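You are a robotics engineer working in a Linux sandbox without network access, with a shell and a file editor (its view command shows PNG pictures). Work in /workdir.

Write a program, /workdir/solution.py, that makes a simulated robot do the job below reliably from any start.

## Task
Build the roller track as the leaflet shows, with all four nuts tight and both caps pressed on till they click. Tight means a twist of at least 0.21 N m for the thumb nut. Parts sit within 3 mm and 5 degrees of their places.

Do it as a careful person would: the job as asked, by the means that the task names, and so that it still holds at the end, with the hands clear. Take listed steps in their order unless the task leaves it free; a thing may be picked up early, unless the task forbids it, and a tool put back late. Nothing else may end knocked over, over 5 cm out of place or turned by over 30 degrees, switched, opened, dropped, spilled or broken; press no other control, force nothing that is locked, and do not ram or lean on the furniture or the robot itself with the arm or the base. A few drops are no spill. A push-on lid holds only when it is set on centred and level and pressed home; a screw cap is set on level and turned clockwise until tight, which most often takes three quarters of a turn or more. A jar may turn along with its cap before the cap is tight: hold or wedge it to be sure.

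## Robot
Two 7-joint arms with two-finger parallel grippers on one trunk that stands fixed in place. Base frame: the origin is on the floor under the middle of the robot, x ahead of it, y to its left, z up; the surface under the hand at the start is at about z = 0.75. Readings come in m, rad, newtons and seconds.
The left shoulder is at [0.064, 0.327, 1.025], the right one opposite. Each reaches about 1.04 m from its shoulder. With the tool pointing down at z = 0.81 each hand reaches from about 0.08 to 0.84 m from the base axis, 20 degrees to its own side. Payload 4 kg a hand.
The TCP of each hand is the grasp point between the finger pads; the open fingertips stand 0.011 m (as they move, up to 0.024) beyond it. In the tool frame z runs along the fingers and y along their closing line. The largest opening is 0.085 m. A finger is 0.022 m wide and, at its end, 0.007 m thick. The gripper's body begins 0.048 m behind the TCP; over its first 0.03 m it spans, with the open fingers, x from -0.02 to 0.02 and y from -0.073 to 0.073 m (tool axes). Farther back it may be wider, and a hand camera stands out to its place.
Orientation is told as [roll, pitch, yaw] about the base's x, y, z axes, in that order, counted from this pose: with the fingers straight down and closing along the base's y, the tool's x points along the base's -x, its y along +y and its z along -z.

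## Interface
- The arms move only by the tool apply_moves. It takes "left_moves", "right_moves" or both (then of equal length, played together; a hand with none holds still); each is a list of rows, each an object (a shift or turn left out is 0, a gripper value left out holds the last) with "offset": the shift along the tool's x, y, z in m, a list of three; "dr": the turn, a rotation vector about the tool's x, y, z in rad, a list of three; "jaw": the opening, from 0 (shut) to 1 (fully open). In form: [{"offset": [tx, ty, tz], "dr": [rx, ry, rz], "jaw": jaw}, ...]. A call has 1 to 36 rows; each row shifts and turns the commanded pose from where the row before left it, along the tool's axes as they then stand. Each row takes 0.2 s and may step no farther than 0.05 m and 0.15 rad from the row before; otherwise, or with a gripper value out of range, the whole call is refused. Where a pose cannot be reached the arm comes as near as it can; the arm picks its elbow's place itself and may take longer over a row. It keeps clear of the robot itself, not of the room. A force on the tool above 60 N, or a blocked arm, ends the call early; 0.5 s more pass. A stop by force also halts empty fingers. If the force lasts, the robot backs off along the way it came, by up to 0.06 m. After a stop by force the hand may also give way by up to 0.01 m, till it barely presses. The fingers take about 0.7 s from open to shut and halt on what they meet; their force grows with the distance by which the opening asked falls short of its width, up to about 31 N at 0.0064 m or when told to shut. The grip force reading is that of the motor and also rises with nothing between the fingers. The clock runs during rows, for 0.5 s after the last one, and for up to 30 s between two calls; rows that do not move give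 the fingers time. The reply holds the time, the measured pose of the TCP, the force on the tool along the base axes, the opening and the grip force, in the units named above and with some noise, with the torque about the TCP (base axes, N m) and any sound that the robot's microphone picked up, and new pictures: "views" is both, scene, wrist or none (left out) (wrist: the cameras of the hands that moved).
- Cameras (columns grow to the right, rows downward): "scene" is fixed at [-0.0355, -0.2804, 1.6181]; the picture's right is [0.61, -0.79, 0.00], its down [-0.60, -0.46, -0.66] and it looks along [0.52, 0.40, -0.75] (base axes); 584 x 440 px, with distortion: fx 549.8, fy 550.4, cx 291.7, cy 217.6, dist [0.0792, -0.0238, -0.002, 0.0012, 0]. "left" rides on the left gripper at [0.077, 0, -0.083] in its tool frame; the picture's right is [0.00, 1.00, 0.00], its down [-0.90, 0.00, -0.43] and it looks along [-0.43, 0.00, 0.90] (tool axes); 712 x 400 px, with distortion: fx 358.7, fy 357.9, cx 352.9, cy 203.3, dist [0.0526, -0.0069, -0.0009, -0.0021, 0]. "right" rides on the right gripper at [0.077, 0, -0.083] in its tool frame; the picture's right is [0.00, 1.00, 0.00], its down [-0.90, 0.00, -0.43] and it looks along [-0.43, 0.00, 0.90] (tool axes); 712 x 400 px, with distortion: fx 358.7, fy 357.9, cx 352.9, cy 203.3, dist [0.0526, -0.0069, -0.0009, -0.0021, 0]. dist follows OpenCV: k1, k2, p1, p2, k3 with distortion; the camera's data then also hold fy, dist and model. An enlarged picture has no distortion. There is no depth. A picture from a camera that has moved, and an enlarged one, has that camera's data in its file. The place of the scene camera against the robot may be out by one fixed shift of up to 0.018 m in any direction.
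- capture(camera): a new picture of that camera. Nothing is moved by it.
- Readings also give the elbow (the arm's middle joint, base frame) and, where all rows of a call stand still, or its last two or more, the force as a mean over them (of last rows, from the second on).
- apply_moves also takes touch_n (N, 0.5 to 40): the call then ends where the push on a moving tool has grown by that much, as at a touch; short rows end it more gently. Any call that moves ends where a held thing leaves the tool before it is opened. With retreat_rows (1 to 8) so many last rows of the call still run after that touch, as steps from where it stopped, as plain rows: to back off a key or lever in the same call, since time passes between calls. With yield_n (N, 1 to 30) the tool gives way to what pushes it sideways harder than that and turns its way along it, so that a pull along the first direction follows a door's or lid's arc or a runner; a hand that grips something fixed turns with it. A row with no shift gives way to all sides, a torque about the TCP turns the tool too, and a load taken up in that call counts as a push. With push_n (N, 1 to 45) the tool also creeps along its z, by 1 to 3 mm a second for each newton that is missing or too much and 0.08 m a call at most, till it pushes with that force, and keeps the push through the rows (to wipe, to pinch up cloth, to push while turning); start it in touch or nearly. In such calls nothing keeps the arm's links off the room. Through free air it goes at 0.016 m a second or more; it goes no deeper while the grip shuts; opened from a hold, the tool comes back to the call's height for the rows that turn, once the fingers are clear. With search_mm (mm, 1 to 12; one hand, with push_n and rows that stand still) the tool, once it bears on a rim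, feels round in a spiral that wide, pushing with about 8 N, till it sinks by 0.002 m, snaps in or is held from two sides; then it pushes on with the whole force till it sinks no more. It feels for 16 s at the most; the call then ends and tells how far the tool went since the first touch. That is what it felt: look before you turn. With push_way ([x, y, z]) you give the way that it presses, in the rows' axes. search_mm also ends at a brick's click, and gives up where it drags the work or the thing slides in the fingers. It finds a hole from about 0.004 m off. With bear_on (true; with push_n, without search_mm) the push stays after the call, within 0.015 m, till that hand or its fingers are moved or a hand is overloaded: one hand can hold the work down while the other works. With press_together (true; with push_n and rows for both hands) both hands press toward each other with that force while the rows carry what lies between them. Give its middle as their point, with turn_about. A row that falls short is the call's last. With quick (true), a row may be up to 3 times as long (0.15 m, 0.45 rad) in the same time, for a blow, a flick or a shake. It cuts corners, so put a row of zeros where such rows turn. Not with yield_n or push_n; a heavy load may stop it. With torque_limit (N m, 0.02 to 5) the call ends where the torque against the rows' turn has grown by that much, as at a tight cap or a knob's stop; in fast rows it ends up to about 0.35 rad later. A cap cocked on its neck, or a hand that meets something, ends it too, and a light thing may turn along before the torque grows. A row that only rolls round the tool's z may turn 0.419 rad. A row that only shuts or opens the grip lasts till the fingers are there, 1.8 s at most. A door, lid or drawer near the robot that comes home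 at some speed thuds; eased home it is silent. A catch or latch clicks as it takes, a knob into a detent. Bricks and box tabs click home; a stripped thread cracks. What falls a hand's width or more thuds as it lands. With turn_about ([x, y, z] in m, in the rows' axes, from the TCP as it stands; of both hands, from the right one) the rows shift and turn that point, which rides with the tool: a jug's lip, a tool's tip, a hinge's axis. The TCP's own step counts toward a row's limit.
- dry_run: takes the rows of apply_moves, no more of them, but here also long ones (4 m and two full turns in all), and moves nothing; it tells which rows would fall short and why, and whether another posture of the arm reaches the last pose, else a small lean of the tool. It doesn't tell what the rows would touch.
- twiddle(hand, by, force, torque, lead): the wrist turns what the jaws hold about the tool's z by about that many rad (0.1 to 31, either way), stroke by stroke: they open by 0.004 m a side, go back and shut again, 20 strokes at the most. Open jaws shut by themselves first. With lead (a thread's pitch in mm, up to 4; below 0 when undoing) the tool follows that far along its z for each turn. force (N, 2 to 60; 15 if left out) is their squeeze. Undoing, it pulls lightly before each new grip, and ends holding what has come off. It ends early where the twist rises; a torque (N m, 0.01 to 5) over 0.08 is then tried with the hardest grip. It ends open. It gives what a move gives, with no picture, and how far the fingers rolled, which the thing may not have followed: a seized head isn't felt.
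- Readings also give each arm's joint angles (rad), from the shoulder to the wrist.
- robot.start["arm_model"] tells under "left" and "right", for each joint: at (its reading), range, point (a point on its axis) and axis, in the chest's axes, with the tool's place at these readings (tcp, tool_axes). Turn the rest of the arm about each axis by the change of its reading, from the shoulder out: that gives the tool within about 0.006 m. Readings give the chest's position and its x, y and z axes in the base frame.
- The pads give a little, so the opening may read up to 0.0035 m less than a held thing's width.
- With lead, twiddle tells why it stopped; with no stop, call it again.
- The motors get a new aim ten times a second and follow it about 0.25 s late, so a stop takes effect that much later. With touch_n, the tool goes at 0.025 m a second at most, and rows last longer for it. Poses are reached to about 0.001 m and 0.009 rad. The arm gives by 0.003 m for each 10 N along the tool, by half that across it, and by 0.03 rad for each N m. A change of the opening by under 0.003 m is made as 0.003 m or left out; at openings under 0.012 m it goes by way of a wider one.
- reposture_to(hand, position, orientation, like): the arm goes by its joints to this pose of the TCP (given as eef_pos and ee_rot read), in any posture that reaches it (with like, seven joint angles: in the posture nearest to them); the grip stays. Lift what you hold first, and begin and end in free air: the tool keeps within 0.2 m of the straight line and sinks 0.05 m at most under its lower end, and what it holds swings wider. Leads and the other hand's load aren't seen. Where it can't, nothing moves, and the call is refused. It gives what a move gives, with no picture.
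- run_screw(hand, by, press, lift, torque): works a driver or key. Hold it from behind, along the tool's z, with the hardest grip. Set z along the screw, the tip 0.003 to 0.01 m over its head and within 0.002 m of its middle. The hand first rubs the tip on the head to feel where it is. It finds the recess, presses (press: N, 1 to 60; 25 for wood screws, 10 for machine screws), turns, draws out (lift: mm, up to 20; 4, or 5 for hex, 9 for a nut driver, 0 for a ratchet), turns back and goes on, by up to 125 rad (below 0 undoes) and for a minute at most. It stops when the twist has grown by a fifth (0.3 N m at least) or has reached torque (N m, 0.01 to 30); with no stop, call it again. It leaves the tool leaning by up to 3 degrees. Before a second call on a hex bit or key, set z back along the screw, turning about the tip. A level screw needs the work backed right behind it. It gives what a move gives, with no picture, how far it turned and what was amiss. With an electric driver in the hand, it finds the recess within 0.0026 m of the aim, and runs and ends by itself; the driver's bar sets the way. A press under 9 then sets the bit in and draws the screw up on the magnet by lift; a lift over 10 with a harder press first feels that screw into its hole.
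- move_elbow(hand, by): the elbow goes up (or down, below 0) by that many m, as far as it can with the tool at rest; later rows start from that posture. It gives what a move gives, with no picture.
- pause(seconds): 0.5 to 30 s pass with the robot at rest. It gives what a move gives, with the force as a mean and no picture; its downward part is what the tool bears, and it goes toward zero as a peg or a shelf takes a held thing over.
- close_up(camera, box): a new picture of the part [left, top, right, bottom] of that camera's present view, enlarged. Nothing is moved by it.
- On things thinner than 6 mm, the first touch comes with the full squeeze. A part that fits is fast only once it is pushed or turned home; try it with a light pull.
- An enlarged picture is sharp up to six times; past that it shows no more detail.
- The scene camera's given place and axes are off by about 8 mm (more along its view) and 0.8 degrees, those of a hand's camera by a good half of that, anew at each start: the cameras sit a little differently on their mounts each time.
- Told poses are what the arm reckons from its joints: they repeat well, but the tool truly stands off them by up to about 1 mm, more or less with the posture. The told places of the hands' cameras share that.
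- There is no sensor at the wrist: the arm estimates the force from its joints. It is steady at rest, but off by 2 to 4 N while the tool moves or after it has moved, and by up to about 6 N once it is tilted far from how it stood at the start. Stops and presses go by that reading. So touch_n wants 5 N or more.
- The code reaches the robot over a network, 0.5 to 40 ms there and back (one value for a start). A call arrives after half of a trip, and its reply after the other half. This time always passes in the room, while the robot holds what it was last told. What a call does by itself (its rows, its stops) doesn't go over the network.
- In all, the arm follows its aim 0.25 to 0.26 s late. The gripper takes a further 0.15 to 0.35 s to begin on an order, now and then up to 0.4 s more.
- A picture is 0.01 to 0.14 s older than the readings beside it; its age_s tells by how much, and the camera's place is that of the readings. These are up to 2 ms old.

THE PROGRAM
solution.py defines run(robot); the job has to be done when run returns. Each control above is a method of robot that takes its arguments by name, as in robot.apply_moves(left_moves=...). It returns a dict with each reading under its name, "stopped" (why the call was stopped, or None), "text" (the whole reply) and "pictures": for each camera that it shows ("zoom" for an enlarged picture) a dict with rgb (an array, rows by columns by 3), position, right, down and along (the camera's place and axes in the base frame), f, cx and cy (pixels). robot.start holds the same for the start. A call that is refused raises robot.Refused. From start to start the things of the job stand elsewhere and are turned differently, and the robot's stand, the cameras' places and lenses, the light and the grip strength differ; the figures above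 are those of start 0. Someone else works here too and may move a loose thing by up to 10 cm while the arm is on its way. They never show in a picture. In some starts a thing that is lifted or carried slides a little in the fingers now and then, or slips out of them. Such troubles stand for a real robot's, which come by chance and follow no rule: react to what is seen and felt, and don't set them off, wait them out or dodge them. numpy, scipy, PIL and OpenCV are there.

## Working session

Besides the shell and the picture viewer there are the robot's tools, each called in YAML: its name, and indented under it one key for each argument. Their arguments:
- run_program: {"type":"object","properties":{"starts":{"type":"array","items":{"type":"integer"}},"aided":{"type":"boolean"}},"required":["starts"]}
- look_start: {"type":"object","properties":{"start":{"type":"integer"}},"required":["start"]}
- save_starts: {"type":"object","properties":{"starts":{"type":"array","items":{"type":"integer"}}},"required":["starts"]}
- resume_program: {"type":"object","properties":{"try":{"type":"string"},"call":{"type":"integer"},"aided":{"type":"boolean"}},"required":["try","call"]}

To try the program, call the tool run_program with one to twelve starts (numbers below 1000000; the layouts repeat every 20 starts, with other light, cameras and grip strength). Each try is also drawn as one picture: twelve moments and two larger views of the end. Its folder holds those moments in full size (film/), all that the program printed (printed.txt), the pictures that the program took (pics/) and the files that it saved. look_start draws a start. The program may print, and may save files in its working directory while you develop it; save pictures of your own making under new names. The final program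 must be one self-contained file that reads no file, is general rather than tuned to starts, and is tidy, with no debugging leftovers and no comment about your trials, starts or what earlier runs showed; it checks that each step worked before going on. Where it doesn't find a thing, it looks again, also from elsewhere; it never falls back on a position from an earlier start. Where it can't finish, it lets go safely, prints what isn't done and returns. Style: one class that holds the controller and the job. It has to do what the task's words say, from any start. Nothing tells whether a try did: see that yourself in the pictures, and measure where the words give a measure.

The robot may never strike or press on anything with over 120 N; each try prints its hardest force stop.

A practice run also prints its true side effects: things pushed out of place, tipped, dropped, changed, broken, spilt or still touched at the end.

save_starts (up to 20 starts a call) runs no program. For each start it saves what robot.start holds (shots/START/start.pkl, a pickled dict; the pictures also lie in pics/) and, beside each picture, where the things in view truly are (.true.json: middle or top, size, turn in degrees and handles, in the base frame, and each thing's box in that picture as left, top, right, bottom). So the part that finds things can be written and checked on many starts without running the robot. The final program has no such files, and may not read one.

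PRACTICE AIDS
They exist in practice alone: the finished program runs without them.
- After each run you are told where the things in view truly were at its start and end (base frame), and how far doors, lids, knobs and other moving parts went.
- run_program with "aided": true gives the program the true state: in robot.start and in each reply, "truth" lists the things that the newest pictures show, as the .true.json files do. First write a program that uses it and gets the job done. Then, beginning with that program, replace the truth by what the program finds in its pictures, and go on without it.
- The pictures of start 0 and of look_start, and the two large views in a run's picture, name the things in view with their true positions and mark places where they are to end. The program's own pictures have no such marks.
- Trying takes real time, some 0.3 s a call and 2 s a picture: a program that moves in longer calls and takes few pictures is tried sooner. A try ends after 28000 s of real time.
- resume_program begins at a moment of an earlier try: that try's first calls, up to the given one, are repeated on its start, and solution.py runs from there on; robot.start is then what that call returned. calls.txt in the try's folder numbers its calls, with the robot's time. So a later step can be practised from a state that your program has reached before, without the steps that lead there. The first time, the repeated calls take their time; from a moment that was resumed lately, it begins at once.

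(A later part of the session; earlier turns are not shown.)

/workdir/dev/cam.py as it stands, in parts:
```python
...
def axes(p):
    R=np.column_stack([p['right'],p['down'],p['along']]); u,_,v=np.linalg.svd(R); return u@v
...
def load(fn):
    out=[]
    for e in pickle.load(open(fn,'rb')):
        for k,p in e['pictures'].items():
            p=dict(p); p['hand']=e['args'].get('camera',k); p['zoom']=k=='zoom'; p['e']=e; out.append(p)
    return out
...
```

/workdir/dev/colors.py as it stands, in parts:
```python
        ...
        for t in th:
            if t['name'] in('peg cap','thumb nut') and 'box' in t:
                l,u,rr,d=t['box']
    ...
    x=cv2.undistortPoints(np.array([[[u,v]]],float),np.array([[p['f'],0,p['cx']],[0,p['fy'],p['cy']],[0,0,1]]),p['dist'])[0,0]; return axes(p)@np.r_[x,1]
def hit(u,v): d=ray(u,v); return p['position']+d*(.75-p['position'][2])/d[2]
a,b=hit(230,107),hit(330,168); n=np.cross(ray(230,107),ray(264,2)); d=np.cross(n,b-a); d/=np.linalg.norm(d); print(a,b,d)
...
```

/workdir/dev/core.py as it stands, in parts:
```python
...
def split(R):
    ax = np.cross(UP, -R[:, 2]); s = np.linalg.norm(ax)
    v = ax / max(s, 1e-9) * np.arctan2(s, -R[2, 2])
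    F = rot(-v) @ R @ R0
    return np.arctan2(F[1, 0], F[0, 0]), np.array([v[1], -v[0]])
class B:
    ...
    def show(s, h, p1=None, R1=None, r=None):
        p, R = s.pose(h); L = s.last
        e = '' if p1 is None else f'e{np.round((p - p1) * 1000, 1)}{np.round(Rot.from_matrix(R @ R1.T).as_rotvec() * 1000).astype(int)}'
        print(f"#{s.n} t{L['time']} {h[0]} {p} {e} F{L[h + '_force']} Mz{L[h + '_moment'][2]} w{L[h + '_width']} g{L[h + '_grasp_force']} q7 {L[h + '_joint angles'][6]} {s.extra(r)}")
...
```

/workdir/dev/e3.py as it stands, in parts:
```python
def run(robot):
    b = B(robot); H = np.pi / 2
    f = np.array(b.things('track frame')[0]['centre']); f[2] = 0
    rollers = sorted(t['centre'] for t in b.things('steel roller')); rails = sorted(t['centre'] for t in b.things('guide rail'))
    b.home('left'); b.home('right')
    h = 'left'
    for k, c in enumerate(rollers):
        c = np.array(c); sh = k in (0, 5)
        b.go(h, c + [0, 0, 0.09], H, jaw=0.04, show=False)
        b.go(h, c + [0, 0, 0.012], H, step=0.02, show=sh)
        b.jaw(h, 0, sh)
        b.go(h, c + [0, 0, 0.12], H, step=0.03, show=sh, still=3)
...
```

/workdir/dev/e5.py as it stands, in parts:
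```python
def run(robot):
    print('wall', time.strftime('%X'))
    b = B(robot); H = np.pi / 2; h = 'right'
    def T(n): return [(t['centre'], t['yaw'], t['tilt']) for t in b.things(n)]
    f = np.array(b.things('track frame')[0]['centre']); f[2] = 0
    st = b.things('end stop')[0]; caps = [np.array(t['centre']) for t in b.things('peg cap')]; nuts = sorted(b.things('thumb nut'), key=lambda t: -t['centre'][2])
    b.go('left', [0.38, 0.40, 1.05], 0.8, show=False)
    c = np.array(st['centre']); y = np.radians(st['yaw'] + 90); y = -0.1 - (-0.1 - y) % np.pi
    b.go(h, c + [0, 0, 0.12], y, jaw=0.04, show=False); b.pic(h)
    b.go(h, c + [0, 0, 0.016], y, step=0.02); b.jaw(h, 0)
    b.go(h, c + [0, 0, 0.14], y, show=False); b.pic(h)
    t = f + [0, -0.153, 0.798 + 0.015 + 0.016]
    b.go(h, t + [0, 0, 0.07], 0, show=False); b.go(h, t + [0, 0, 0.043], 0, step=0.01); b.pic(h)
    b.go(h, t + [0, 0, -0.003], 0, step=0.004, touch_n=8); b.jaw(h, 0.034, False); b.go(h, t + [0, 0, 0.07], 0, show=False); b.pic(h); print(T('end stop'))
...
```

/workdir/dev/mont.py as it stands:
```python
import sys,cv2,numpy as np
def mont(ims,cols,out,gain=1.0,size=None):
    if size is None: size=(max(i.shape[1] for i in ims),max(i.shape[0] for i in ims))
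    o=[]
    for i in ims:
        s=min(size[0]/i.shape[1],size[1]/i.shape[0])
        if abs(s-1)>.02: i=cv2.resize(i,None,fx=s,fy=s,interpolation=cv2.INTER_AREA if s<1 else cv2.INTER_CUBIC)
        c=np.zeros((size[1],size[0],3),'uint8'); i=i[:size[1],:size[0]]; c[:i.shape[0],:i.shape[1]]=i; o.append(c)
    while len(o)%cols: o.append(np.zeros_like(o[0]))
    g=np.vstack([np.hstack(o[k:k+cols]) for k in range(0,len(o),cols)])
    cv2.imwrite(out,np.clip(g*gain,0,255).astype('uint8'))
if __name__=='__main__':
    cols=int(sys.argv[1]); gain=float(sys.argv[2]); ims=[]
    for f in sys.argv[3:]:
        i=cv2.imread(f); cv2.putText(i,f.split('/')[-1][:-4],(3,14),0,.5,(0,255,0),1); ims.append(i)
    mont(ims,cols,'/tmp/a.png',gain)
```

```bash
mkdir -p /workdir/src && cd /workdir && cat > src/a_geometry.py <<'EOF'
"""Builds the roller track: six rollers, two guide rails, four thumb nuts, the end stop and two caps.

Each part is found in the hand cameras' pictures by fitting the outline of its known shape, is gripped in a way that
suits both where it lies and where it belongs, is measured again in the fingers, and is looked at once it is in place.
Poses are 4 x 4 matrices; lengths are in metres and angles in radians.
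"""
from types import SimpleNamespace as Record

import cv2
import numpy as np
from numpy.linalg import inv, norm
from scipy.spatial.transform import Rotation

X, Y, UP = np.eye(3)
QUARTER = np.pi / 2
SIDE = {'left': 1, 'right': -1}
FINGERS_DOWN = np.diag([-1.0, 1.0, -1.0, 1.0])
FULL_OPENING = 0.085
TABLE = 0.75


# ---------------------------------------------------------------- poses

def unit(vectors):
    return vectors / (norm(vectors, axis=-1, keepdims=True) + 1e-12)


def dot(a, b):
    return np.sum(a * b, axis=-1)


def ramp(value, zero, one):
    return np.clip((value - zero) / (one - zero), 0, 1)


def pose(at=(0, 0, 0), turn=(0, 0, 0)):
    """The pose with this position and this rotation vector."""
    result = np.eye(4)
    result[:3, :3], result[:3, 3] = Rotation.from_rotvec(np.array(turn, float)).as_matrix(), at
    return result


def turn_of(poses):
    return Rotation.from_matrix(poses[..., :3, :3]).as_rotvec()


def placed(where, points):
    return points @ where[:3, :3].T + where[:3, 3]


def nudged(where, shift=(0, 0, 0), turn=(0, 0, 0)):
    """A pose shifted, and turned about its own origin, in the base's axes."""
    return pose(where[:3, 3] + shift, turn) @ pose(-where[:3, 3]) @ where


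def raised(where, height):
    return pose(height * UP) @ where


def tool_pose(at, yaw, lean=(0, 0, 0)):
    """Fingers down, turned about the vertical and then leant by a level rotation vector."""
    return pose(at, lean) @ pose(turn=yaw * UP) @ FINGERS_DOWN


def righting(axis):
    """The rotation vector that takes the vertical to this direction."""
    about = np.cross(UP, axis)
    return unit(about) * np.arctan2(norm(about), axis[2])


def yaw_and_lean(tool, near):
    """The inverse of tool_pose, with the yaw taken within half a turn of `near`."""
    lean = righting(-tool[:3, 2])
    level = pose(turn=-lean) @ tool @ FINGERS_DOWN
    return near + (np.arctan2(level[1, 0], level[0, 0]) - near + np.pi) % (2 * np.pi) - np.pi, lean


def spins(count, axis=UP):
    return np.array([pose(turn=axis * 2 * np.pi * k / count) for k in range(count)])


# ---------------------------------------------------------------- shapes

def ring(radius, z, x=0.0, y=0.0, count=32):
    angle = np.arange(count) * 2 * np.pi / count
    return np.column_stack([x + radius * np.cos(angle), y + radius * np.sin(angle), np.full(count, z)])


def along_edges(starts, ends, lefts, rights, spacing):
    """Points along edges, each with the edge's direction and the normals of the faces to its left and right."""
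    rows = []
    for start, end, left, right in zip(*np.broadcast_arrays(starts, ends, lefts, rights)):
        count = max(1, round(norm(end - start) / spacing))
        rows += [[start + (end - start) * (k + 0.5) / count, unit(end - start), left, right] for k in range(count)]
    return np.array(rows)


def piece(low, high, paint=None, ends=True, spacing=0.004):
    """A convex solid between two rings of corners. Its outline is looked for where it has a paint."""
    next_low, next_high = np.roll(low, -1, 0), np.roll(high, -1, 0)
    sides = unit(np.cross(next_low - low, high - low))
    normals = np.vstack([sides, -UP, UP])
    faces = np.column_stack([normals, dot(normals, np.vstack([low, low[0], high[0]]))])
    edges = paint and np.vstack([along_edges(low, high, np.roll(sides, 1, 0), sides, spacing),
                                 along_edges(high, next_high, UP * ends, sides, spacing),
                                 along_edges(low, next_low, sides, -UP * ends, spacing)])
    return Record(faces=faces, corners=np.vstack([low, high]), paint=paint, edges=edges)


def block(x, y, z, *looks, **more):
    (x0, x1), (y0, y1) = sorted(x), sorted(y)
    return piece(*[np.array([[x0, y0, h], [x1, y0, h], [x1, y1, h], [x0, y1, h]]) for h in z], *looks, **more)


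def rod(radius, z, *looks, x=0.0, y=0.0, count=32, **more):
    return piece(*[ring(radius, h, x, y, count) for h in z], *looks, **more)


def hole(radius, z, x=0.0):
    """The rim of a hole in a part's upper (z above 0) or lower face."""
    rim = ring(radius, z, x, count=16)[::-int(np.sign(z))]
    return Record(paint='hole', edges=along_edges(rim, np.roll(rim, -1, 0), np.sign(z) * UP, 0 * UP, 1))


def faces_at(where, solid):
    normals = solid.faces[:, :3] @ where[:3, :3].T
    return np.column_stack([normals, solid.faces[:, 3] + normals @ where[:3, 3]])


def span(faces, origins, ways, margin=0.0):
    """At which t the lines origin + t * way enter and leave a convex solid; they miss it if entry comes last."""
    speed = ways @ faces[:, :3].T
    speed = np.where(abs(speed) < 1e-9, 1e-9, speed)
    t = (faces[:, 3] + margin - origins @ faces[:, :3].T) / speed
    return np.where(speed < 0, t, -np.inf).max(-1), np.where(speed > 0, t, np.inf).min(-1)


def tip_length(opening):
    """How far the fingertips stand beyond the TCP: they swing on an arc."""
    return np.sqrt(0.057 ** 2 - (opening / 2 - 0.006) ** 2) - 0.033


def finger_blocks(opening):
    half, tip = opening / 2, tip_length(opening)
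    return [block((-wide, wide), (side * (half + inner), side * min(half + outer, 0.075)), (tip - back, tip - front))
            for side in (-1, 1) for wide, inner, outer, front, back in
            ((0.011, 0, 0.008, 0, 0.038), (0.011, 0.004, 0.016, 0.012, 0.05), (0.02, 0.004, 0.05, 0.036, 0.075))]


def filling(blocks, spacing):
    """Points that fill upright blocks."""
    grids = [np.meshgrid(*[np.linspace(low, high, int((high - low) / spacing) + 2)
                           for low, high in zip(each.corners.min(0), each.corners.max(0))]) for each in blocks]
    return np.vstack([np.stack(grid, -1).reshape(-1, 3) for grid in grids])


HAND_BODY = filling([block((-0.024, 0.024), (-0.077, 0.077), (-0.08, -0.045)),
                     block((-0.046, 0.046), (-0.05, 0.05), (-0.2, -0.08)),
                     block((0.03, 0.102), (-0.05, 0.05), (-0.125, -0.066))], 0.01)


# ---------------------------------------------------------------- the kit

def make_kind(name, pieces, holes=(), rests=((0, 0, 0),), round_=False, **more):
    """A kind of part. `rests` are the ways it can lie, the right way first; `twins` turn it into itself."""
    twins = spins(24) if round_ else spins(2)
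    if more.pop('reversible', False):
        twins = np.vstack([twins, twins @ pose(turn=np.pi * Y)])
    outline = {}
    for each in [*pieces, *holes]:
        if each.paint:
            outline.setdefault(each.paint, []).append(each.edges)
    corners = np.vstack([each.corners for each in pieces])
    rests = [pose(turn=turn) for turn in rests]
    return Record(name=name, pieces=pieces, outline={paint: np.vstack(edges) for paint, edges in outline.items()},
                  paint=pieces[0].paint, corners=corners, twins=twins, round=round_,
                  rests=[raised(rest, -placed(rest, corners)[:, 2].min()) for rest in rests], **more)


STUDS = [(x, y) for y in (-0.085, 0.115) for x in (-0.085, 0.085)]
PEGS = [(x, -0.153) for x in (-0.045, 0.045)]

# The frame's origin is on the surface under its middle; x runs across it and y along it, away from the pegs.
FRAME = make_kind(
    'frame',
    [block((side * 0.076, side * 0.097), (-0.165, 0.165), (0.0025, 0.04), 'blue', spacing=0.005) for side in (-1, 1)]
    + [block((-0.096, 0.096), (-0.165, -0.141), (0.0025, 0.04), 'blue'),
       block((-0.096, 0.096), (0.145, 0.165), (0.0025, 0.016), 'blue')]
    + [rod(0.003, (0.04, 0.066), x=x, y=y, count=8) for x, y in STUDS]
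    + [rod(0.004, (0.04, 0.079), x=x, y=y, count=8) for x, y in PEGS],
    plan_size=(0.194, 0.33))

# `widths` are gripped across the part's y (and z); the fingertips reach `bite` past `waist`, at least `least_bite`;
# `entry` is how far above its seat the part first meets the frame.
ROLLER = make_kind(
    'roller', [rod(0.0125, (-0.068, 0.068), 'steel', ends=False), rod(0.0125, (-0.074, 0.074), count=16),
               rod(0.004, (-0.092, 0.092), count=8)],
    rests=[QUARTER * Y], round_=True, reversible=True, plan_size=(0.136, 0.022),
    widths=[0.025], waist=0.0, bite=0.011, least_bite=0.005, entry=0.011,
    seats=[pose((0, -0.11 + 0.05 * k, 0.034), QUARTER * Y) for k in range(6)])
RAIL = make_kind(
    'guide rail', [block((-0.145, 0.145), (-0.0095, 0.0095), (-0.007, 0.007), 'yellow', spacing=0.005)],
    [hole(0.0038, z, x) for z in (-0.007, 0.007) for x in (-0.1, 0.1)],
    rests=[(0, 0, 0), QUARTER * X], reversible=True, plan_size=(0.29, 0.022),
    widths=[0.019], waist=0.0, bite=0.0045, least_bite=-0.003, entry=0.026,
    seats=[pose((x, 0.015, 0.047), QUARTER * UP) for x in (-0.085, 0.085)])
NUT = make_kind(
    'thumb nut', [rod(0.0138, (-0.002, 0.008), 'black'), rod(0.007, (-0.008, -0.001), 'black', count=16)],
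    [hole(0.003, 0.008), hole(0.0045, -0.008)],
    rests=[(0, 0, 0), QUARTER * Y, np.pi * Y, 0.71 * Y], round_=True, plan_size=(0.029, 0.029),
    widths=[0.028], waist=0.003, bite=0.007, least_bite=-0.002, entry=0.006,
    seats=[pose((x, y, 0.068)) for x, y in STUDS])
STOP = make_kind(
    'end stop', [block((-0.068, 0.068), (-0.01, 0.01), (-0.015, 0.015), 'red')],
    [hole(0.005, z, x) for z in (-0.015, 0.015) for x in (-0.045, 0.045)],
    rests=[(0, 0, 0), QUARTER * Y, QUARTER * X], reversible=True, plan_size=(0.138, 0.03),
    widths=[0.02, 0.03], waist=0.0, bite=0.006, least_bite=-0.006, entry=0.039,
    seats=[pose((0, -0.153, 0.055))])
CAP = make_kind(
    'cap', [rod(0.008, (-0.008, 0.006), 'white'), piece(ring(0.008, 0.006), ring(0.006, 0.008), 'white')],
    [hole(0.0045, -0.008)],
    rests=[(0, 0, 0), QUARTER * Y, np.pi * Y], round_=True, plan_size=(0.018, 0.018),
    widths=[0.016], waist=0.0, bite=0.004, least_bite=-0.003, entry=0.006,
    seats=[pose((x, y, 0.081)) for x, y in PEGS])
LEAFLET_ORDER = [ROLLER, RAIL, NUT, STOP, CAP]


# ---------------------------------------------------------------- pictures

def likeness(rgb, paint):
    """How much each colour looks like a paint, from 0 to 1. Colours are scaled so that bare wood is (1.1, 1, 0.8)."""
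    red, green, blue = np.moveaxis(np.log(rgb + 0.06), -1, 0)
    cool, light = blue - red, rgb[..., 1]
    neutral = ramp(cool, -0.27, 0.02) * ramp(cool, 0.6, 0.4)
    if paint == 'blue':
        return ramp(cool, 0.25, 0.55)
    if paint == 'yellow':
        return ramp(cool, -0.5, -0.9) * ramp(green - red, -0.65, -0.45)
    if paint == 'red':
        return ramp(green - red, -0.35, -0.7)
    if paint == 'black':
        return ramp(light, 0.95, 0.55) * ramp(cool, -0.33, -0.1) * ramp(cool, 0.65, 0.45)
    if paint == 'steel':
        return neutral * ramp(light, 0.35, 0.8)
    if paint == 'white':
        return neutral * ramp(light, 0.3, 1.9)
    return red + green + blue


def project(view, camera, points):
    """The pixels at which points show, and their depths."""
    local = (points - camera[:3, 3]) @ camera[:3, :3]
    depth = np.maximum(local[..., 2], 1e-3)
    x, y = local[..., 0] / depth, local[..., 1] / depth
    k1, k2, p1, p2 = view.lens[:4]
    square = np.minimum(x * x + y * y, 2.5)
    swell = 1 + k1 * square + k2 * square ** 2
    bent = np.stack([x * swell + 2 * p1 * x * y + p2 * (square + 2 * x * x),
                     y * swell + p1 * (square + 2 * y * y) + 2 * p2 * x * y], -1)
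    return (bent * view.focal + view.middle).astype(np.float32), depth


def inside(view, pixels, margin=3):
    return np.all((pixels > margin) & (pixels < np.array(view.rgb.shape[1::-1]) - 1 - margin), axis=-1)


def sample(picture, pixels):
    return cv2.remap(picture, pixels, None, cv2.INTER_LINEAR, borderMode=cv2.BORDER_REPLICATE)
EOF
cat > src/b_vision.py <<'EOF'
    # ------------------------------------------------------------ measuring in pictures

    def make_view(self, hand, picture):
        told = np.eye(4)
        told[:3, 3] = picture['position']
        told[:3, :3] = Rotation.from_matrix(np.column_stack([picture[k] for k in ('right', 'down', 'along')])).as_matrix()
        tool = self.tool(hand)
        return Record(hand=hand, told=told, tool=tool, lens=picture.get('dist', np.zeros(5)),
                      rgb=cv2.GaussianBlur(np.asarray(picture['rgb'], np.float32), (0, 0), 0.7),
                      focal=np.array([picture['f'], picture.get('fy', picture['f'])]),
                      middle=np.array([picture['cx'], picture['cy']]),
                      fingers=[faces_at(tool, each) for each in finger_blocks(self.opening(hand))])

    def camera(self, view):
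        return view.told @ self.mount[view.hand]

    def balance(self, hand, views):
        """Scales a camera's colours by the wood, which fills most of its pictures."""
        rgb = np.vstack([view.rgb[:240:4, ::4].reshape(-1, 3) for view in views])
        wood = rgb[(rgb[:, 0] > 1.1 * rgb[:, 2]) & (rgb[:, 0] < 2 * rgb[:, 2])]
        self.gain[hand] = (np.array([1.1, 1, 0.8]) / np.median(wood, axis=0)).astype(np.float32)

    def solids_near(self, part):
        """The faces of the other known things that may hide a part."""
        return [faces_at(other.pose, each) for other in self.known() if other is not part
                for each in other.kind.pieces
                if norm(placed(other.pose, each.corners.mean(0)) - part.pose[:3, 3]) < 0.25]

    def trace(self, kind, where, view, reach, screens):
        """Looks for the outline of a part within `reach` of where it should show.

        Gives, for each point of it that should be in sight: its place, the outward direction across the line of
        sight, the size of a pixel there, and how far out the edge lies (nan where there is none).
        """
        camera = self.camera(view)
        eye, found = camera[:3, 3], []
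        for paint, edges in kind.outline.items():
            points, (ways, lefts, rights) = placed(where, edges[:, 0]), edges[:, 1:].swapaxes(0, 1) @ where[:3, :3].T
            sight = points - eye
            facing = 0.3 * norm(sight, axis=1) * (paint == 'hole')
            side = 1 * (dot(sight, lefts) < -facing) - 1 * (dot(sight, rights) < 0)
            pixels, depth = project(view, camera, points)
            keep = np.flatnonzero((side != 0) & inside(view, pixels, 5) & (norm(np.cross(unit(sight), ways), axis=1) > 0.2))
            for each in kind.pieces:
                enter, leave = span(faces_at(where, each), eye, sight[keep], -0.0002)
                keep = keep[(enter > leave) | ((enter > 0.999) & (paint == 'hole'))]
            for faces in view.fingers + screens:
                enter, leave = span(faces, eye, sight[keep], 0.0005)
                keep = keep[(enter > leave) | (enter > 0.99)]
            if len(keep):
                outward = unit(np.cross(sight[keep], ways[keep])) * side[keep, None]
                pixel = depth[keep] / view.focal[0]
                offset = self.edge_offsets(view, paint, points[keep], ways[keep], outward, pixel, reach)
                found.append(np.column_stack([points[keep], outward, pixel, offset]))
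        return np.vstack(found) if found else np.zeros((0, 8))

    def edge_offsets(self, view, paint, points, ways, outward, pixel, reach):
        """Where, along short lines across an outline, the paint gives way to something else."""
        reach = np.maximum(reach, 2.5 * pixel)
        step = np.maximum(0.5 * pixel, reach / 24)
        half, gap = int(np.median(reach / step)) + 1, max(2, int(np.median(2 * pixel / step)))
        marks = np.arange(-half - gap, half + gap + 1)
        lines = points[:, None] + (step[:, None] * marks)[..., None] * outward[:, None]
        spread = ways * np.maximum(1.3 * pixel, 0.0003)[:, None]
        camera = self.camera(view)
        rgb = np.mean([sample(view.rgb, project(view, camera, lines + k * spread[:, None])[0]) for k in (-1, 0, 1)], 0)
        rgb *= self.gain[view.hand]
        like = likeness(rgb, paint)
        drop = np.clip(like[:, :-2 * gap] - like[:, 2 * gap:], 0, 1)
        change = norm(rgb[:, 2:] - rgb[:, :-2], axis=2)[:, gap - 1:len(marks) - gap - 1]
        marks = marks[gap:-gap]
        best = np.argmax(drop * np.sqrt(change) * (1 - 0.4 * (marks / half) ** 2), axis=1)
        rows = np.arange(len(best))
        peak = change * (abs(marks - marks[best, None]) <= gap)
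        peak = np.clip(peak - 0.7 * peak.max(1, keepdims=True), 0, None) + 1e-12
        offset = step * (peak @ marks) / peak.sum(1)
        return np.where((drop[rows, best] > 0.2) & (abs(offset) < reach), offset, np.nan)

    def fit(self, kind, start, views, spread, reach, screens=(), axes=np.eye(3), tune=False):
        """The pose near `start` at which a part's outline matches the views best.

        `spread` tells how far (3 shifts, 3 turns, along `axes`) it may be from `start`. With `tune`, the place of the
        camera on the hand is fitted too. `support` is the share of the outline in sight that was found.
        """
        spread = np.r_[spread, np.array([6e-3] * 3 + [0.012] * 3) * (1 if tune else 1e-6)]
        basis = np.kron(np.eye(4), axes)
        stiffness = basis @ np.diag(spread ** -2.0) @ basis.T
        where, total = start, np.zeros(12)
        for reach in [*np.geomspace(reach, 0.001, 2 + int(2.5 * np.log(reach / 0.001))), 0.001]:
            traces = [self.trace(kind, where, view, reach, list(screens)) for view in views]
            slopes, offsets, weights = [], [], []
            for view, trace in zip(views, traces):
                trace, camera = trace[np.isfinite(trace[:, 7])], self.camera(view)
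                points, outward = trace[:, :3], trace[:, 3:6]
                slopes.append(np.hstack([outward, np.cross(points - where[:3, 3], outward), -outward @ camera[:3, :3],
                                         np.cross(camera[:3, 3] - points, outward) @ camera[:3, :3]]))
                offsets.append(trace[:, 7])
                weights.append(1 / (trace[:, 6] ** 2 + 0.0004 ** 2) / (1 + len(trace) / 100))
            slopes, offsets, weights = np.vstack(slopes), np.concatenate(offsets), np.concatenate(weights)
            change = np.zeros(12)
            for scale in (1, 0.5, 0.3, 0.25, 0.25):
                weighted = slopes.T * weights / (1 + ((offsets - slopes @ change) / (scale * reach)) ** 2)
                change = np.linalg.solve(weighted @ slopes + stiffness, weighted @ offsets - stiffness @ total)
            total += change
            where = nudged(where, change[:3], change[3:6])
            if tune:
                self.mount[views[0].hand] = self.mount[views[0].hand] @ pose(change[6:9], change[9:])
        hits = [np.exp(-0.5 * (np.nan_to_num(t[:, 7], nan=1) / (0.0004 + t[:, 6])) ** 2) for t in traces]
        hit = np.concatenate(hits)
        return Record(pose=where, support=hit.sum() / (len(hit) + 4), evidence=np.sum(hit - 0.5),
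                      last_support=hits[-1].sum() / (len(hits[-1]) + 4))

    def top_view(self, views, height, pictures):
        """The mean of pictures, as seen on a level plane from above, and how many of them show each cell."""
        points = np.dstack([self.grid, np.full(self.grid.shape[:2], height)])
        total, count = 0, 0
        for view, picture in zip(views, pictures):
            camera = self.camera(view)
            clear = np.ones(view.rgb.shape[:2], np.float32)
            for each in finger_blocks(FULL_OPENING):
                corners = project(view, camera, placed(view.tool, each.corners))[0]
                cv2.fillConvexPoly(clear, cv2.convexHull(np.clip(corners, -2000, 2000).astype(np.int32)), 0)
            pixels, _ = project(view, camera, points)
            steep = unit(camera[:3, 3] - points)[..., 2]
            weight = sample(cv2.erode(clear, np.ones((15, 15))), pixels) * inside(view, pixels) * steep ** 6 * (steep > 0.6)
            total, count = total + sample(picture, pixels) * weight, count + weight
        return (total / (count + 1e-6)).astype(np.float32), count

    def candidates(self, kind, views, height):
        """Poses, likeliest first, at which a patch of a part's colour and size shows on a level plane."""
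        paints = [likeness(view.rgb * self.gain[view.hand], kind.paint) for view in views]
        top, _ = self.top_view(views, height, paints)
        length, width = kind.plan_size
        cells = int((np.hypot(length, width) / 2 + 0.012) / CELL)
        offsets = CELL * np.dstack(np.mgrid[-cells:cells + 1, -cells:cells + 1])
        yaws = np.arange(0, np.pi, np.pi / 48) if length != width else np.zeros(1)
        scores = []
        for yaw in yaws:
            along, across = np.moveaxis(abs(offsets @ pose(turn=yaw * UP)[:2, :2]), -1, 0)
            out = np.hypot(along, across) - length / 2 if length == width else np.maximum(along - length / 2, across - width / 2)
            body = (out < 0) & (out > -0.022)
            beside = ~body & (out < 0.012) & (out > -0.04)
            scores.append(cv2.filter2D(top, -1, (body / body.sum() - beside / beside.sum()).astype(np.float32)))
        score, found = np.max(scores, 0), []
        while score.max() > 0.25 and len(found) < 14:
            cell = np.unravel_index(np.argmax(score), score.shape)
            yaw = yaws[np.argmax([each[cell] for each in scores])]
            found.append(nudged(pose((*self.grid[cell], height), turn_of(kind.rests[0])), turn=yaw * UP))
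            along, across = np.moveaxis(abs((self.grid - self.grid[cell]) @ pose(turn=yaw * UP)[:2, :2]), -1, 0)
            score[(along < 0.6 * length + 0.005) & (across < 0.6 * width + 0.005)] = 0
        return found
EOF
cat > dev/vt.py <<'EOF'
# offline vision harness
import sys,pickle,time,json; sys.path.insert(0,'/workdir/dev')
from mont import mont
src=open('/workdir/src/a_geometry.py').read()+'''
CELL=0.003
class V:
    def __init__(s):
        s.mount={h:np.eye(4) for h in SIDE}; s.gain={}; s.parts=[]
        s.grid=np.dstack(np.meshgrid(np.arange(.2,.95,CELL),np.arange(-.6,.6,CELL),indexing='ij'))
    def known(s): return s.parts
    def tool(s,h):
        T=np.eye(4); T[:3,:3]=Rotation.from_euler('xyz',s.state[h+'_ee_rot']).as_matrix(); T[:3,3]=s.state[h+'_eef_pos']; return T@FINGERS_DOWN
    def opening(s,h): return s.state[h+'_width']
'''+open('/workdir/src/b_vision.py').read()
exec(src)
np.set_printoptions(precision=4,suppress=True,linewidth=200)
def loadv(v,fn):
    out=[]
    for e in pickle.load(open(fn,'rb')):
        for k,p in e['pictures'].items():
            h=e['args'].get('camera',k)
            if h=='scene': continue
            v.state=e; w=v.make_view(h,p); w.truth=e.get('truth'); w.zoom=k=='zoom'; w.opening=e[h+'_width']; out.append(w)
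    return out
def draw(v,view,items,gain=1.7,reach=.001,fingers=False,screens=[]):
    im=np.clip(view.rgb[...,::-1]*gain,0,255).astype('uint8').copy(); cam=v.camera(view)
    for kind,T in items:
        t=v.trace(kind,T,view,reach,screens)
        for r in t:
            u=project(view,cam,r[:3])[0]; ok=abs(r[7])<.0004+r[6]
            cv2.circle(im,(int(u[0]*8),int(u[1]*8)),8,(0,255,0) if ok else (0,0,255),-1,cv2.LINE_AA,3)
    if fingers:
        for b in finger_blocks(view.opening):
            c=project(view,cam,placed(view.tool,b.corners))[0]; cv2.polylines(im,[cv2.convexHull(np.clip(c,-2000,2000).astype('i4'))],True,(255,0,255),1)
    return im
EOF
cat > /tmp/t1.py <<'EOF'
exec(open('/workdir/dev/vt.py').read())
v=V(); W=loadv(v,'/workdir/runs/005_start0/log.pkl')
F=pose((.51,.125,.758))
for h in SIDE:
    ws=[w for w in W if w.hand==h and not w.zoom]; v.balance(h,ws); t=time.time()
    r=v.fit(FRAME,nudged(F,(.005,-.004,.004),(0,0,.02)),ws,[.02,.02,.02,.003,.003,.1],.015,tune=True)
    print(h,len(ws),time.time()-t,r.pose[:3,3],turn_of(r.pose),r.support,v.mount[h][:3,3]*1e3,turn_of(v.mount[h])*1e3)
ws=[w for w in W if not w.zoom]
for kind,z in ((FRAME,.79),(ROLLER,.774),(RAIL,.765),(NUT,.766),(STOP,.773),(CAP,.766)):
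    t=time.time(); c=v.candidates(kind,ws,z); print(kind.name,round(time.time()-t,1),[tuple(np.round(T[:2,3],3).tolist()) for T in c])
mont([draw(v,w,[(FRAME,F)],fingers=True) for w in ws[0:12:3]],2,'/tmp/a.png')
EOF
python3 /tmp/t1.py
```

```text
left 7 0.16278839111328125 [0.51   0.1246 0.7576] [-0.0003 -0.0002 -0.001 ] 0.7856092133288463 [-1.5445  4.295   5.8484] [-5.6417  9.962   1.7234]
right 10 0.24801349639892578 [0.5103 0.1243 0.7581] [ 0.0005 -0.0015  0.0013] 0.7664175856855256 [  0.5726  -0.3395 -11.5258] [-5.585   6.4261  1.0977]
frame 0.4 [(0.512, 0.123), (0.338, 0.123)]
roller 0.4 [(0.32, 0.426), (0.428, 0.426), (0.485, 0.426), (0.539, 0.426), (0.374, 0.429), (0.59, 0.426), (0.242, 0.255), (0.236, -0.168), (0.245, 0.366), (0.266, -0.255), (0.755, 0.432), (0.269, -0.168), (0.269, 0.024), (0.818, 0.075)]
guide rail 0.4 [(0.371, 0.129), (0.317, 0.129), (0.371, 0.309), (0.317, 0.309), (0.371, -0.051), (0.317, -0.051)]
thumb nut 0.2 [(0.362, -0.174), (0.581, -0.156), (0.626, -0.267), (0.506, -0.291), (0.26, -0.249), (0.263, 0.213), (0.584, -0.012), (0.446, -0.012), (0.59, 0.171), (0.266, -0.12), (0.263, 0.18), (0.59, 0.126), (0.59, 0.195), (0.587, 0.081)]
end stop 0.4 [(0.377, -0.102)]
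cap 0.2 [(0.656, -0.069), (0.551, -0.255), (0.317, 0.495), (0.596, 0.372), (0.371, 0.498), (0.428, 0.375), (0.542, 0.375), (0.485, 0.375), (0.317, 0.375), (0.488, 0.486), (0.371, 0.375), (0.431, 0.486), (0.314, 0.477), (0.596, 0.39)]
```

View /tmp/a.png

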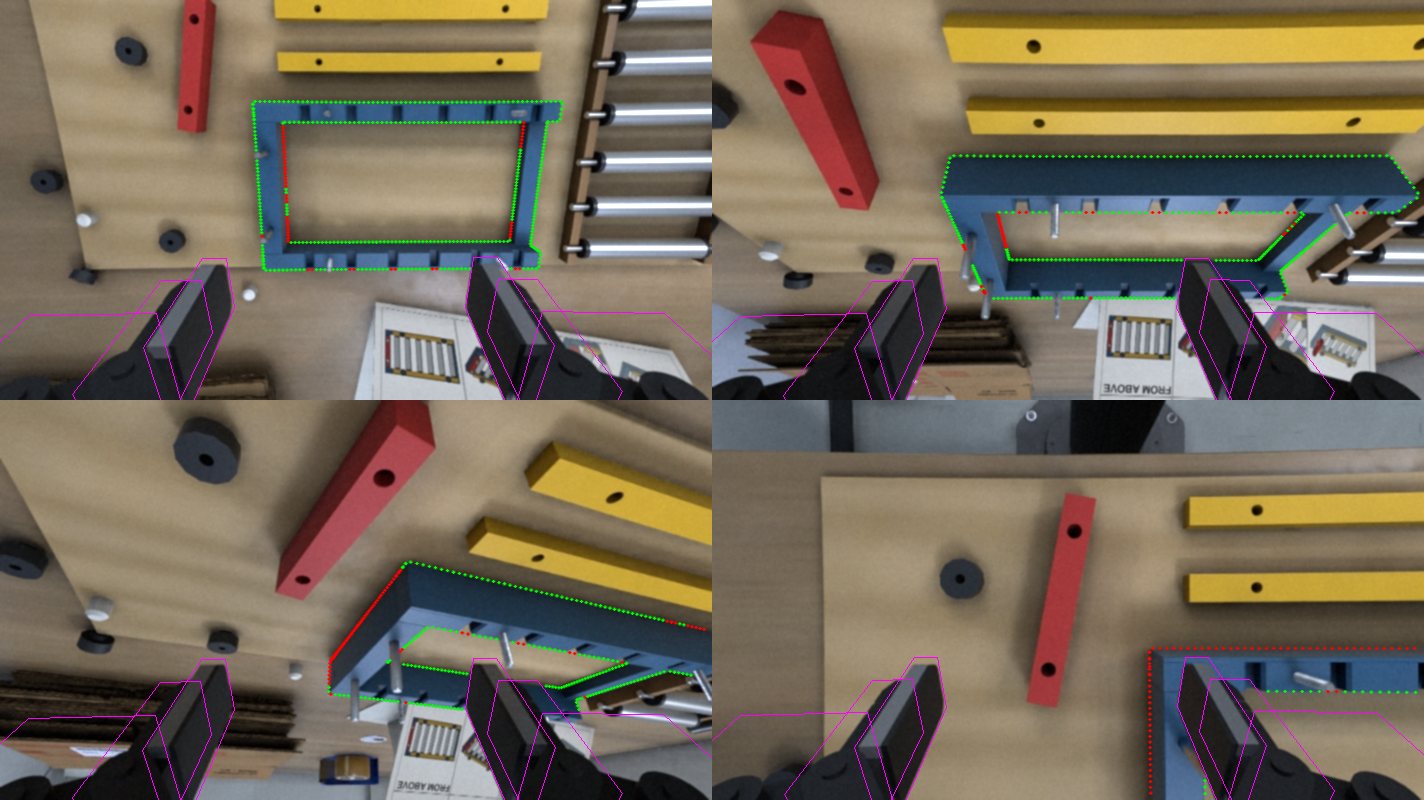

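```bash
cd /workdir && cat > /tmp/t2.py <<'EOF'
exec(open('/workdir/dev/vt.py').read())
import collections
v=V(); W=loadv(v,'/workdir/runs/005_start0/log.pkl')+loadv(v,'/workdir/runs/004_start0/log.pkl')
F=pose((.51,.125,.758))
for h in SIDE:
    ws=[w for w in W if w.hand==h and not w.zoom]; v.balance(h,ws)
    r=v.fit(FRAME,F,ws,[.02,.02,.02,.003,.003,.1],.015,tune=True)
def stats(kind,T0,spread,key,minn=30,reach=.002):
    G=collections.defaultdict(list)
    for w in W:
        if len(v.trace(kind,T0,w,.002,[]))<minn: continue
        r=v.fit(kind,T0,[w],spread,.004)
        if r.support<.4: continue
        t=v.trace(kind,r.pose,w,reach,[]); t=t[t[:,6]<.0007]; L=placed(inv(r.pose),t[:,:3]); O=t[:,3:6]@r.pose[:3,:3]
        for l,o,x in zip(L,O,t): G[key(l)].append(np.r_[o,x[7]*1e3])
    for k in sorted(G,key=str):
        a=np.array(G[k]); ok=np.isfinite(a[:,3]); 
        if ok.sum()<8: continue
        b=a[ok]; m=np.median(b[:,3]); s=np.linalg.solve(b[:,:3].T@b[:,:3]+np.eye(3)*.02*len(b),b[:,:3].T@b[:,3])
        print(kind.name,k,len(a),'found %.2f med %.2f mad %.2f'%(ok.mean(),m,np.median(abs(b[:,3]-m))),s.round(2) if kind is FRAME else '')
def fk(l):
    l=np.round(l*1e3,1); x=l[0] if abs(l[0]) in(76,97,96) else 'x'; y=l[1] if l[1] in(-165,-141,145,165) else 'y'; z=l[2] if l[2] in(2.5,16,40) else 'z'
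    return (str(x),str(y),str(z))
stats(FRAME,F,[.001,.001,.001,.002,.002,.003],fk,100)
sp=[.002,.002,.0003,.003,.003,.02]
for k in range(6):
    if k in(1,3): stats(ROLLER,pose((.32+.054*k,.425,.774),QUARTER*X),sp,lambda l:'end' if abs(abs(l[2])-.068)<1e-5 else 'side')
stats(RAIL,pose((.37,.13,.765),QUARTER*UP),sp,lambda l:'end' if abs(abs(l[0])-.145)<1e-5 else ('side%d'%np.sign(l[2]) if abs(abs(l[1])-.0095)<1e-5 else 'hole'))
stats(STOP,pose((.378,-.102,.773),np.radians(-11)*UP),sp,lambda l:'end' if abs(abs(l[0])-.068)<1e-5 else ('side%d'%np.sign(l[2]) if abs(abs(l[1])-.01)<1e-5 else 'hole'))
stats(NUT,pose((.363,-.17,.766)),sp,lambda l:'%.1f %.1f'%(np.hypot(*l[:2])*1e3,l[2]*1e3),20)
stats(CAP,pose((.551,-.252,.766)),sp,lambda l:'%.1f %.1f'%(np.hypot(*l[:2])*1e3,l[2]*1e3),20)
EOF
python3 /tmp/t2.py
```

```text
frame ('-76.0', 'y', '2.5') 140 found 0.67 med -1.36 mad 0.27 [-1.17 -0.    0.35]
frame ('-76.0', 'y', '40.0') 348 found 0.97 med -0.14 mad 0.15 [-0.2  -0.   -0.43]
frame ('-97.0', '-165.0', 'z') 18 found 0.89 med -0.42 mad 0.44 [ 0.75 -0.67  0.  ]
frame ('-97.0', '165.0', 'z') 16 found 0.62 med -0.12 mad 0.45 [ 0.17 -0.2   0.  ]
frame ('-97.0', 'y', '2.5') 203 found 0.47 med -0.13 mad 0.15 [ 0.91 -0.   -0.77]
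frame ('-97.0', 'y', '40.0') 378 found 1.00 med -0.04 mad 0.09 [ 0.03  0.   -0.06]
frame ('76.0', '165.0', 'z') 22 found 1.00 med -0.17 mad 0.09 [ 0.08 -0.16  0.  ]
frame ('76.0', 'y', '2.5') 352 found 0.61 med -0.21 mad 0.13 [ 0.36 -0.   -0.06]
frame ('97.0', 'y', '40.0') 418 found 0.99 med -0.06 mad 0.05 [-0.06 -0.   -0.13]
frame ('x', '-141.0', '2.5') 198 found 0.40 med -0.55 mad 0.25 [-0.   -0.52  0.09]
frame ('x', '-141.0', '40.0') 23 found 1.00 med -0.12 mad 0.06 [-0.   -0.04 -0.26]
frame ('x', '-165.0', '40.0') 287 found 0.98 med -0.04 mad 0.09 [ 0.   -0.06 -0.31]
frame ('x', '145.0', '2.5') 136 found 0.79 med -1.14 mad 0.55 [-0.    1.25 -0.47]
frame ('x', '165.0', '16.0') 160 found 1.00 med -0.19 mad 0.11 [-0.   -0.15 -0.15]
frame ('x', '165.0', '2.5') 39 found 0.77 med -0.29 mad 0.03 [-0.   -0.26  0.07]
frame ('x', '165.0', '40.0') 28 found 1.00 med -0.00 mad 0.09 [-0.   -0.05  0.06]
roller end 12 found 0.92 med -0.14 mad 0.12 
roller side 359 found 0.99 med -0.11 mad 0.10 
roller end 19 found 0.63 med -0.32 mad 0.45 
roller side 456 found 0.93 med -0.33 mad 0.34 
guide rail end 103 found 1.00 med -0.11 mad 0.14 
guide rail hole 250 found 1.00 med 0.11 mad 0.08 
guide rail side-1 486 found 1.00 med -0.04 mad 0.07 
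guide rail side1 462 found 1.00 med -0.01 mad 0.09 
end stop end 156 found 1.00 med -0.06 mad 0.05 
end stop hole 288 found 1.00 med 0.26 mad 0.12 
end stop side-1 155 found 1.00 med -0.11 mad 0.08 
end stop side1 368 found 1.00 med -0.08 mad 0.04 
thumb nut 13.7 -2.0 58 found 1.00 med 0.12 mad 0.14 
thumb nut 13.7 8.0 88 found 1.00 med 0.01 mad 0.08 
thumb nut 13.8 0.5 10 found 1.00 med -0.19 mad 0.13 
thumb nut 13.8 5.5 10 found 1.00 med -0.12 mad 0.16 
thumb nut 2.9 8.0 80 found 1.00 med -0.20 mad 0.10 
cap 8.0 -8.0 45 found 0.98 med -0.24 mad 0.13 
cap 8.0 6.0 108 found 1.00 med -0.03 mad 0.04 
```

```bash
cd /workdir && cat > /tmp/t3.py <<'EOF'
exec(open('/tmp/t2.py').read().split('def stats')[0])
ims=[]
for w in W:
    t=v.trace(FRAME,F,w,.003,[])
    if len(t)<100 or not w.zoom: continue
    r=v.fit(FRAME,F,[w],[.001,.001,.001,.002,.002,.003],.004); t=v.trace(FRAME,r.pose,w,.003,[]); L=placed(inv(r.pose),t[:,:3])
    m=(L[:,2]<.003)&~(abs(t[:,7])<.0006)
    if m.sum()>15:
        im=np.clip(w.rgb[...,::-1]*2.2,0,255).astype('uint8').copy(); cam=v.camera(w); u=project(w,cam,t[m][:,:3])[0]; c=u[len(u)//2].astype(int)
        x0,y0=np.clip(c[0]-90,0,712-180),np.clip(c[1]-60,0,398-120); im=cv2.resize(im[y0:y0+120,x0:x0+180],None,fx=2.6,fy=2.6,interpolation=cv2.INTER_CUBIC)
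        for p in project(w,cam,t[:,:3])[0]: cv2.circle(im,(int((p[0]-x0+.5)*2.6),int((p[1]-y0+.5)*2.6)),1,(0,0,255),-1)
        ims.append(im)
mont(ims[:9],3,'/tmp/a.png')
EOF
python3 /tmp/t3.py
```

```text
(no output)
```

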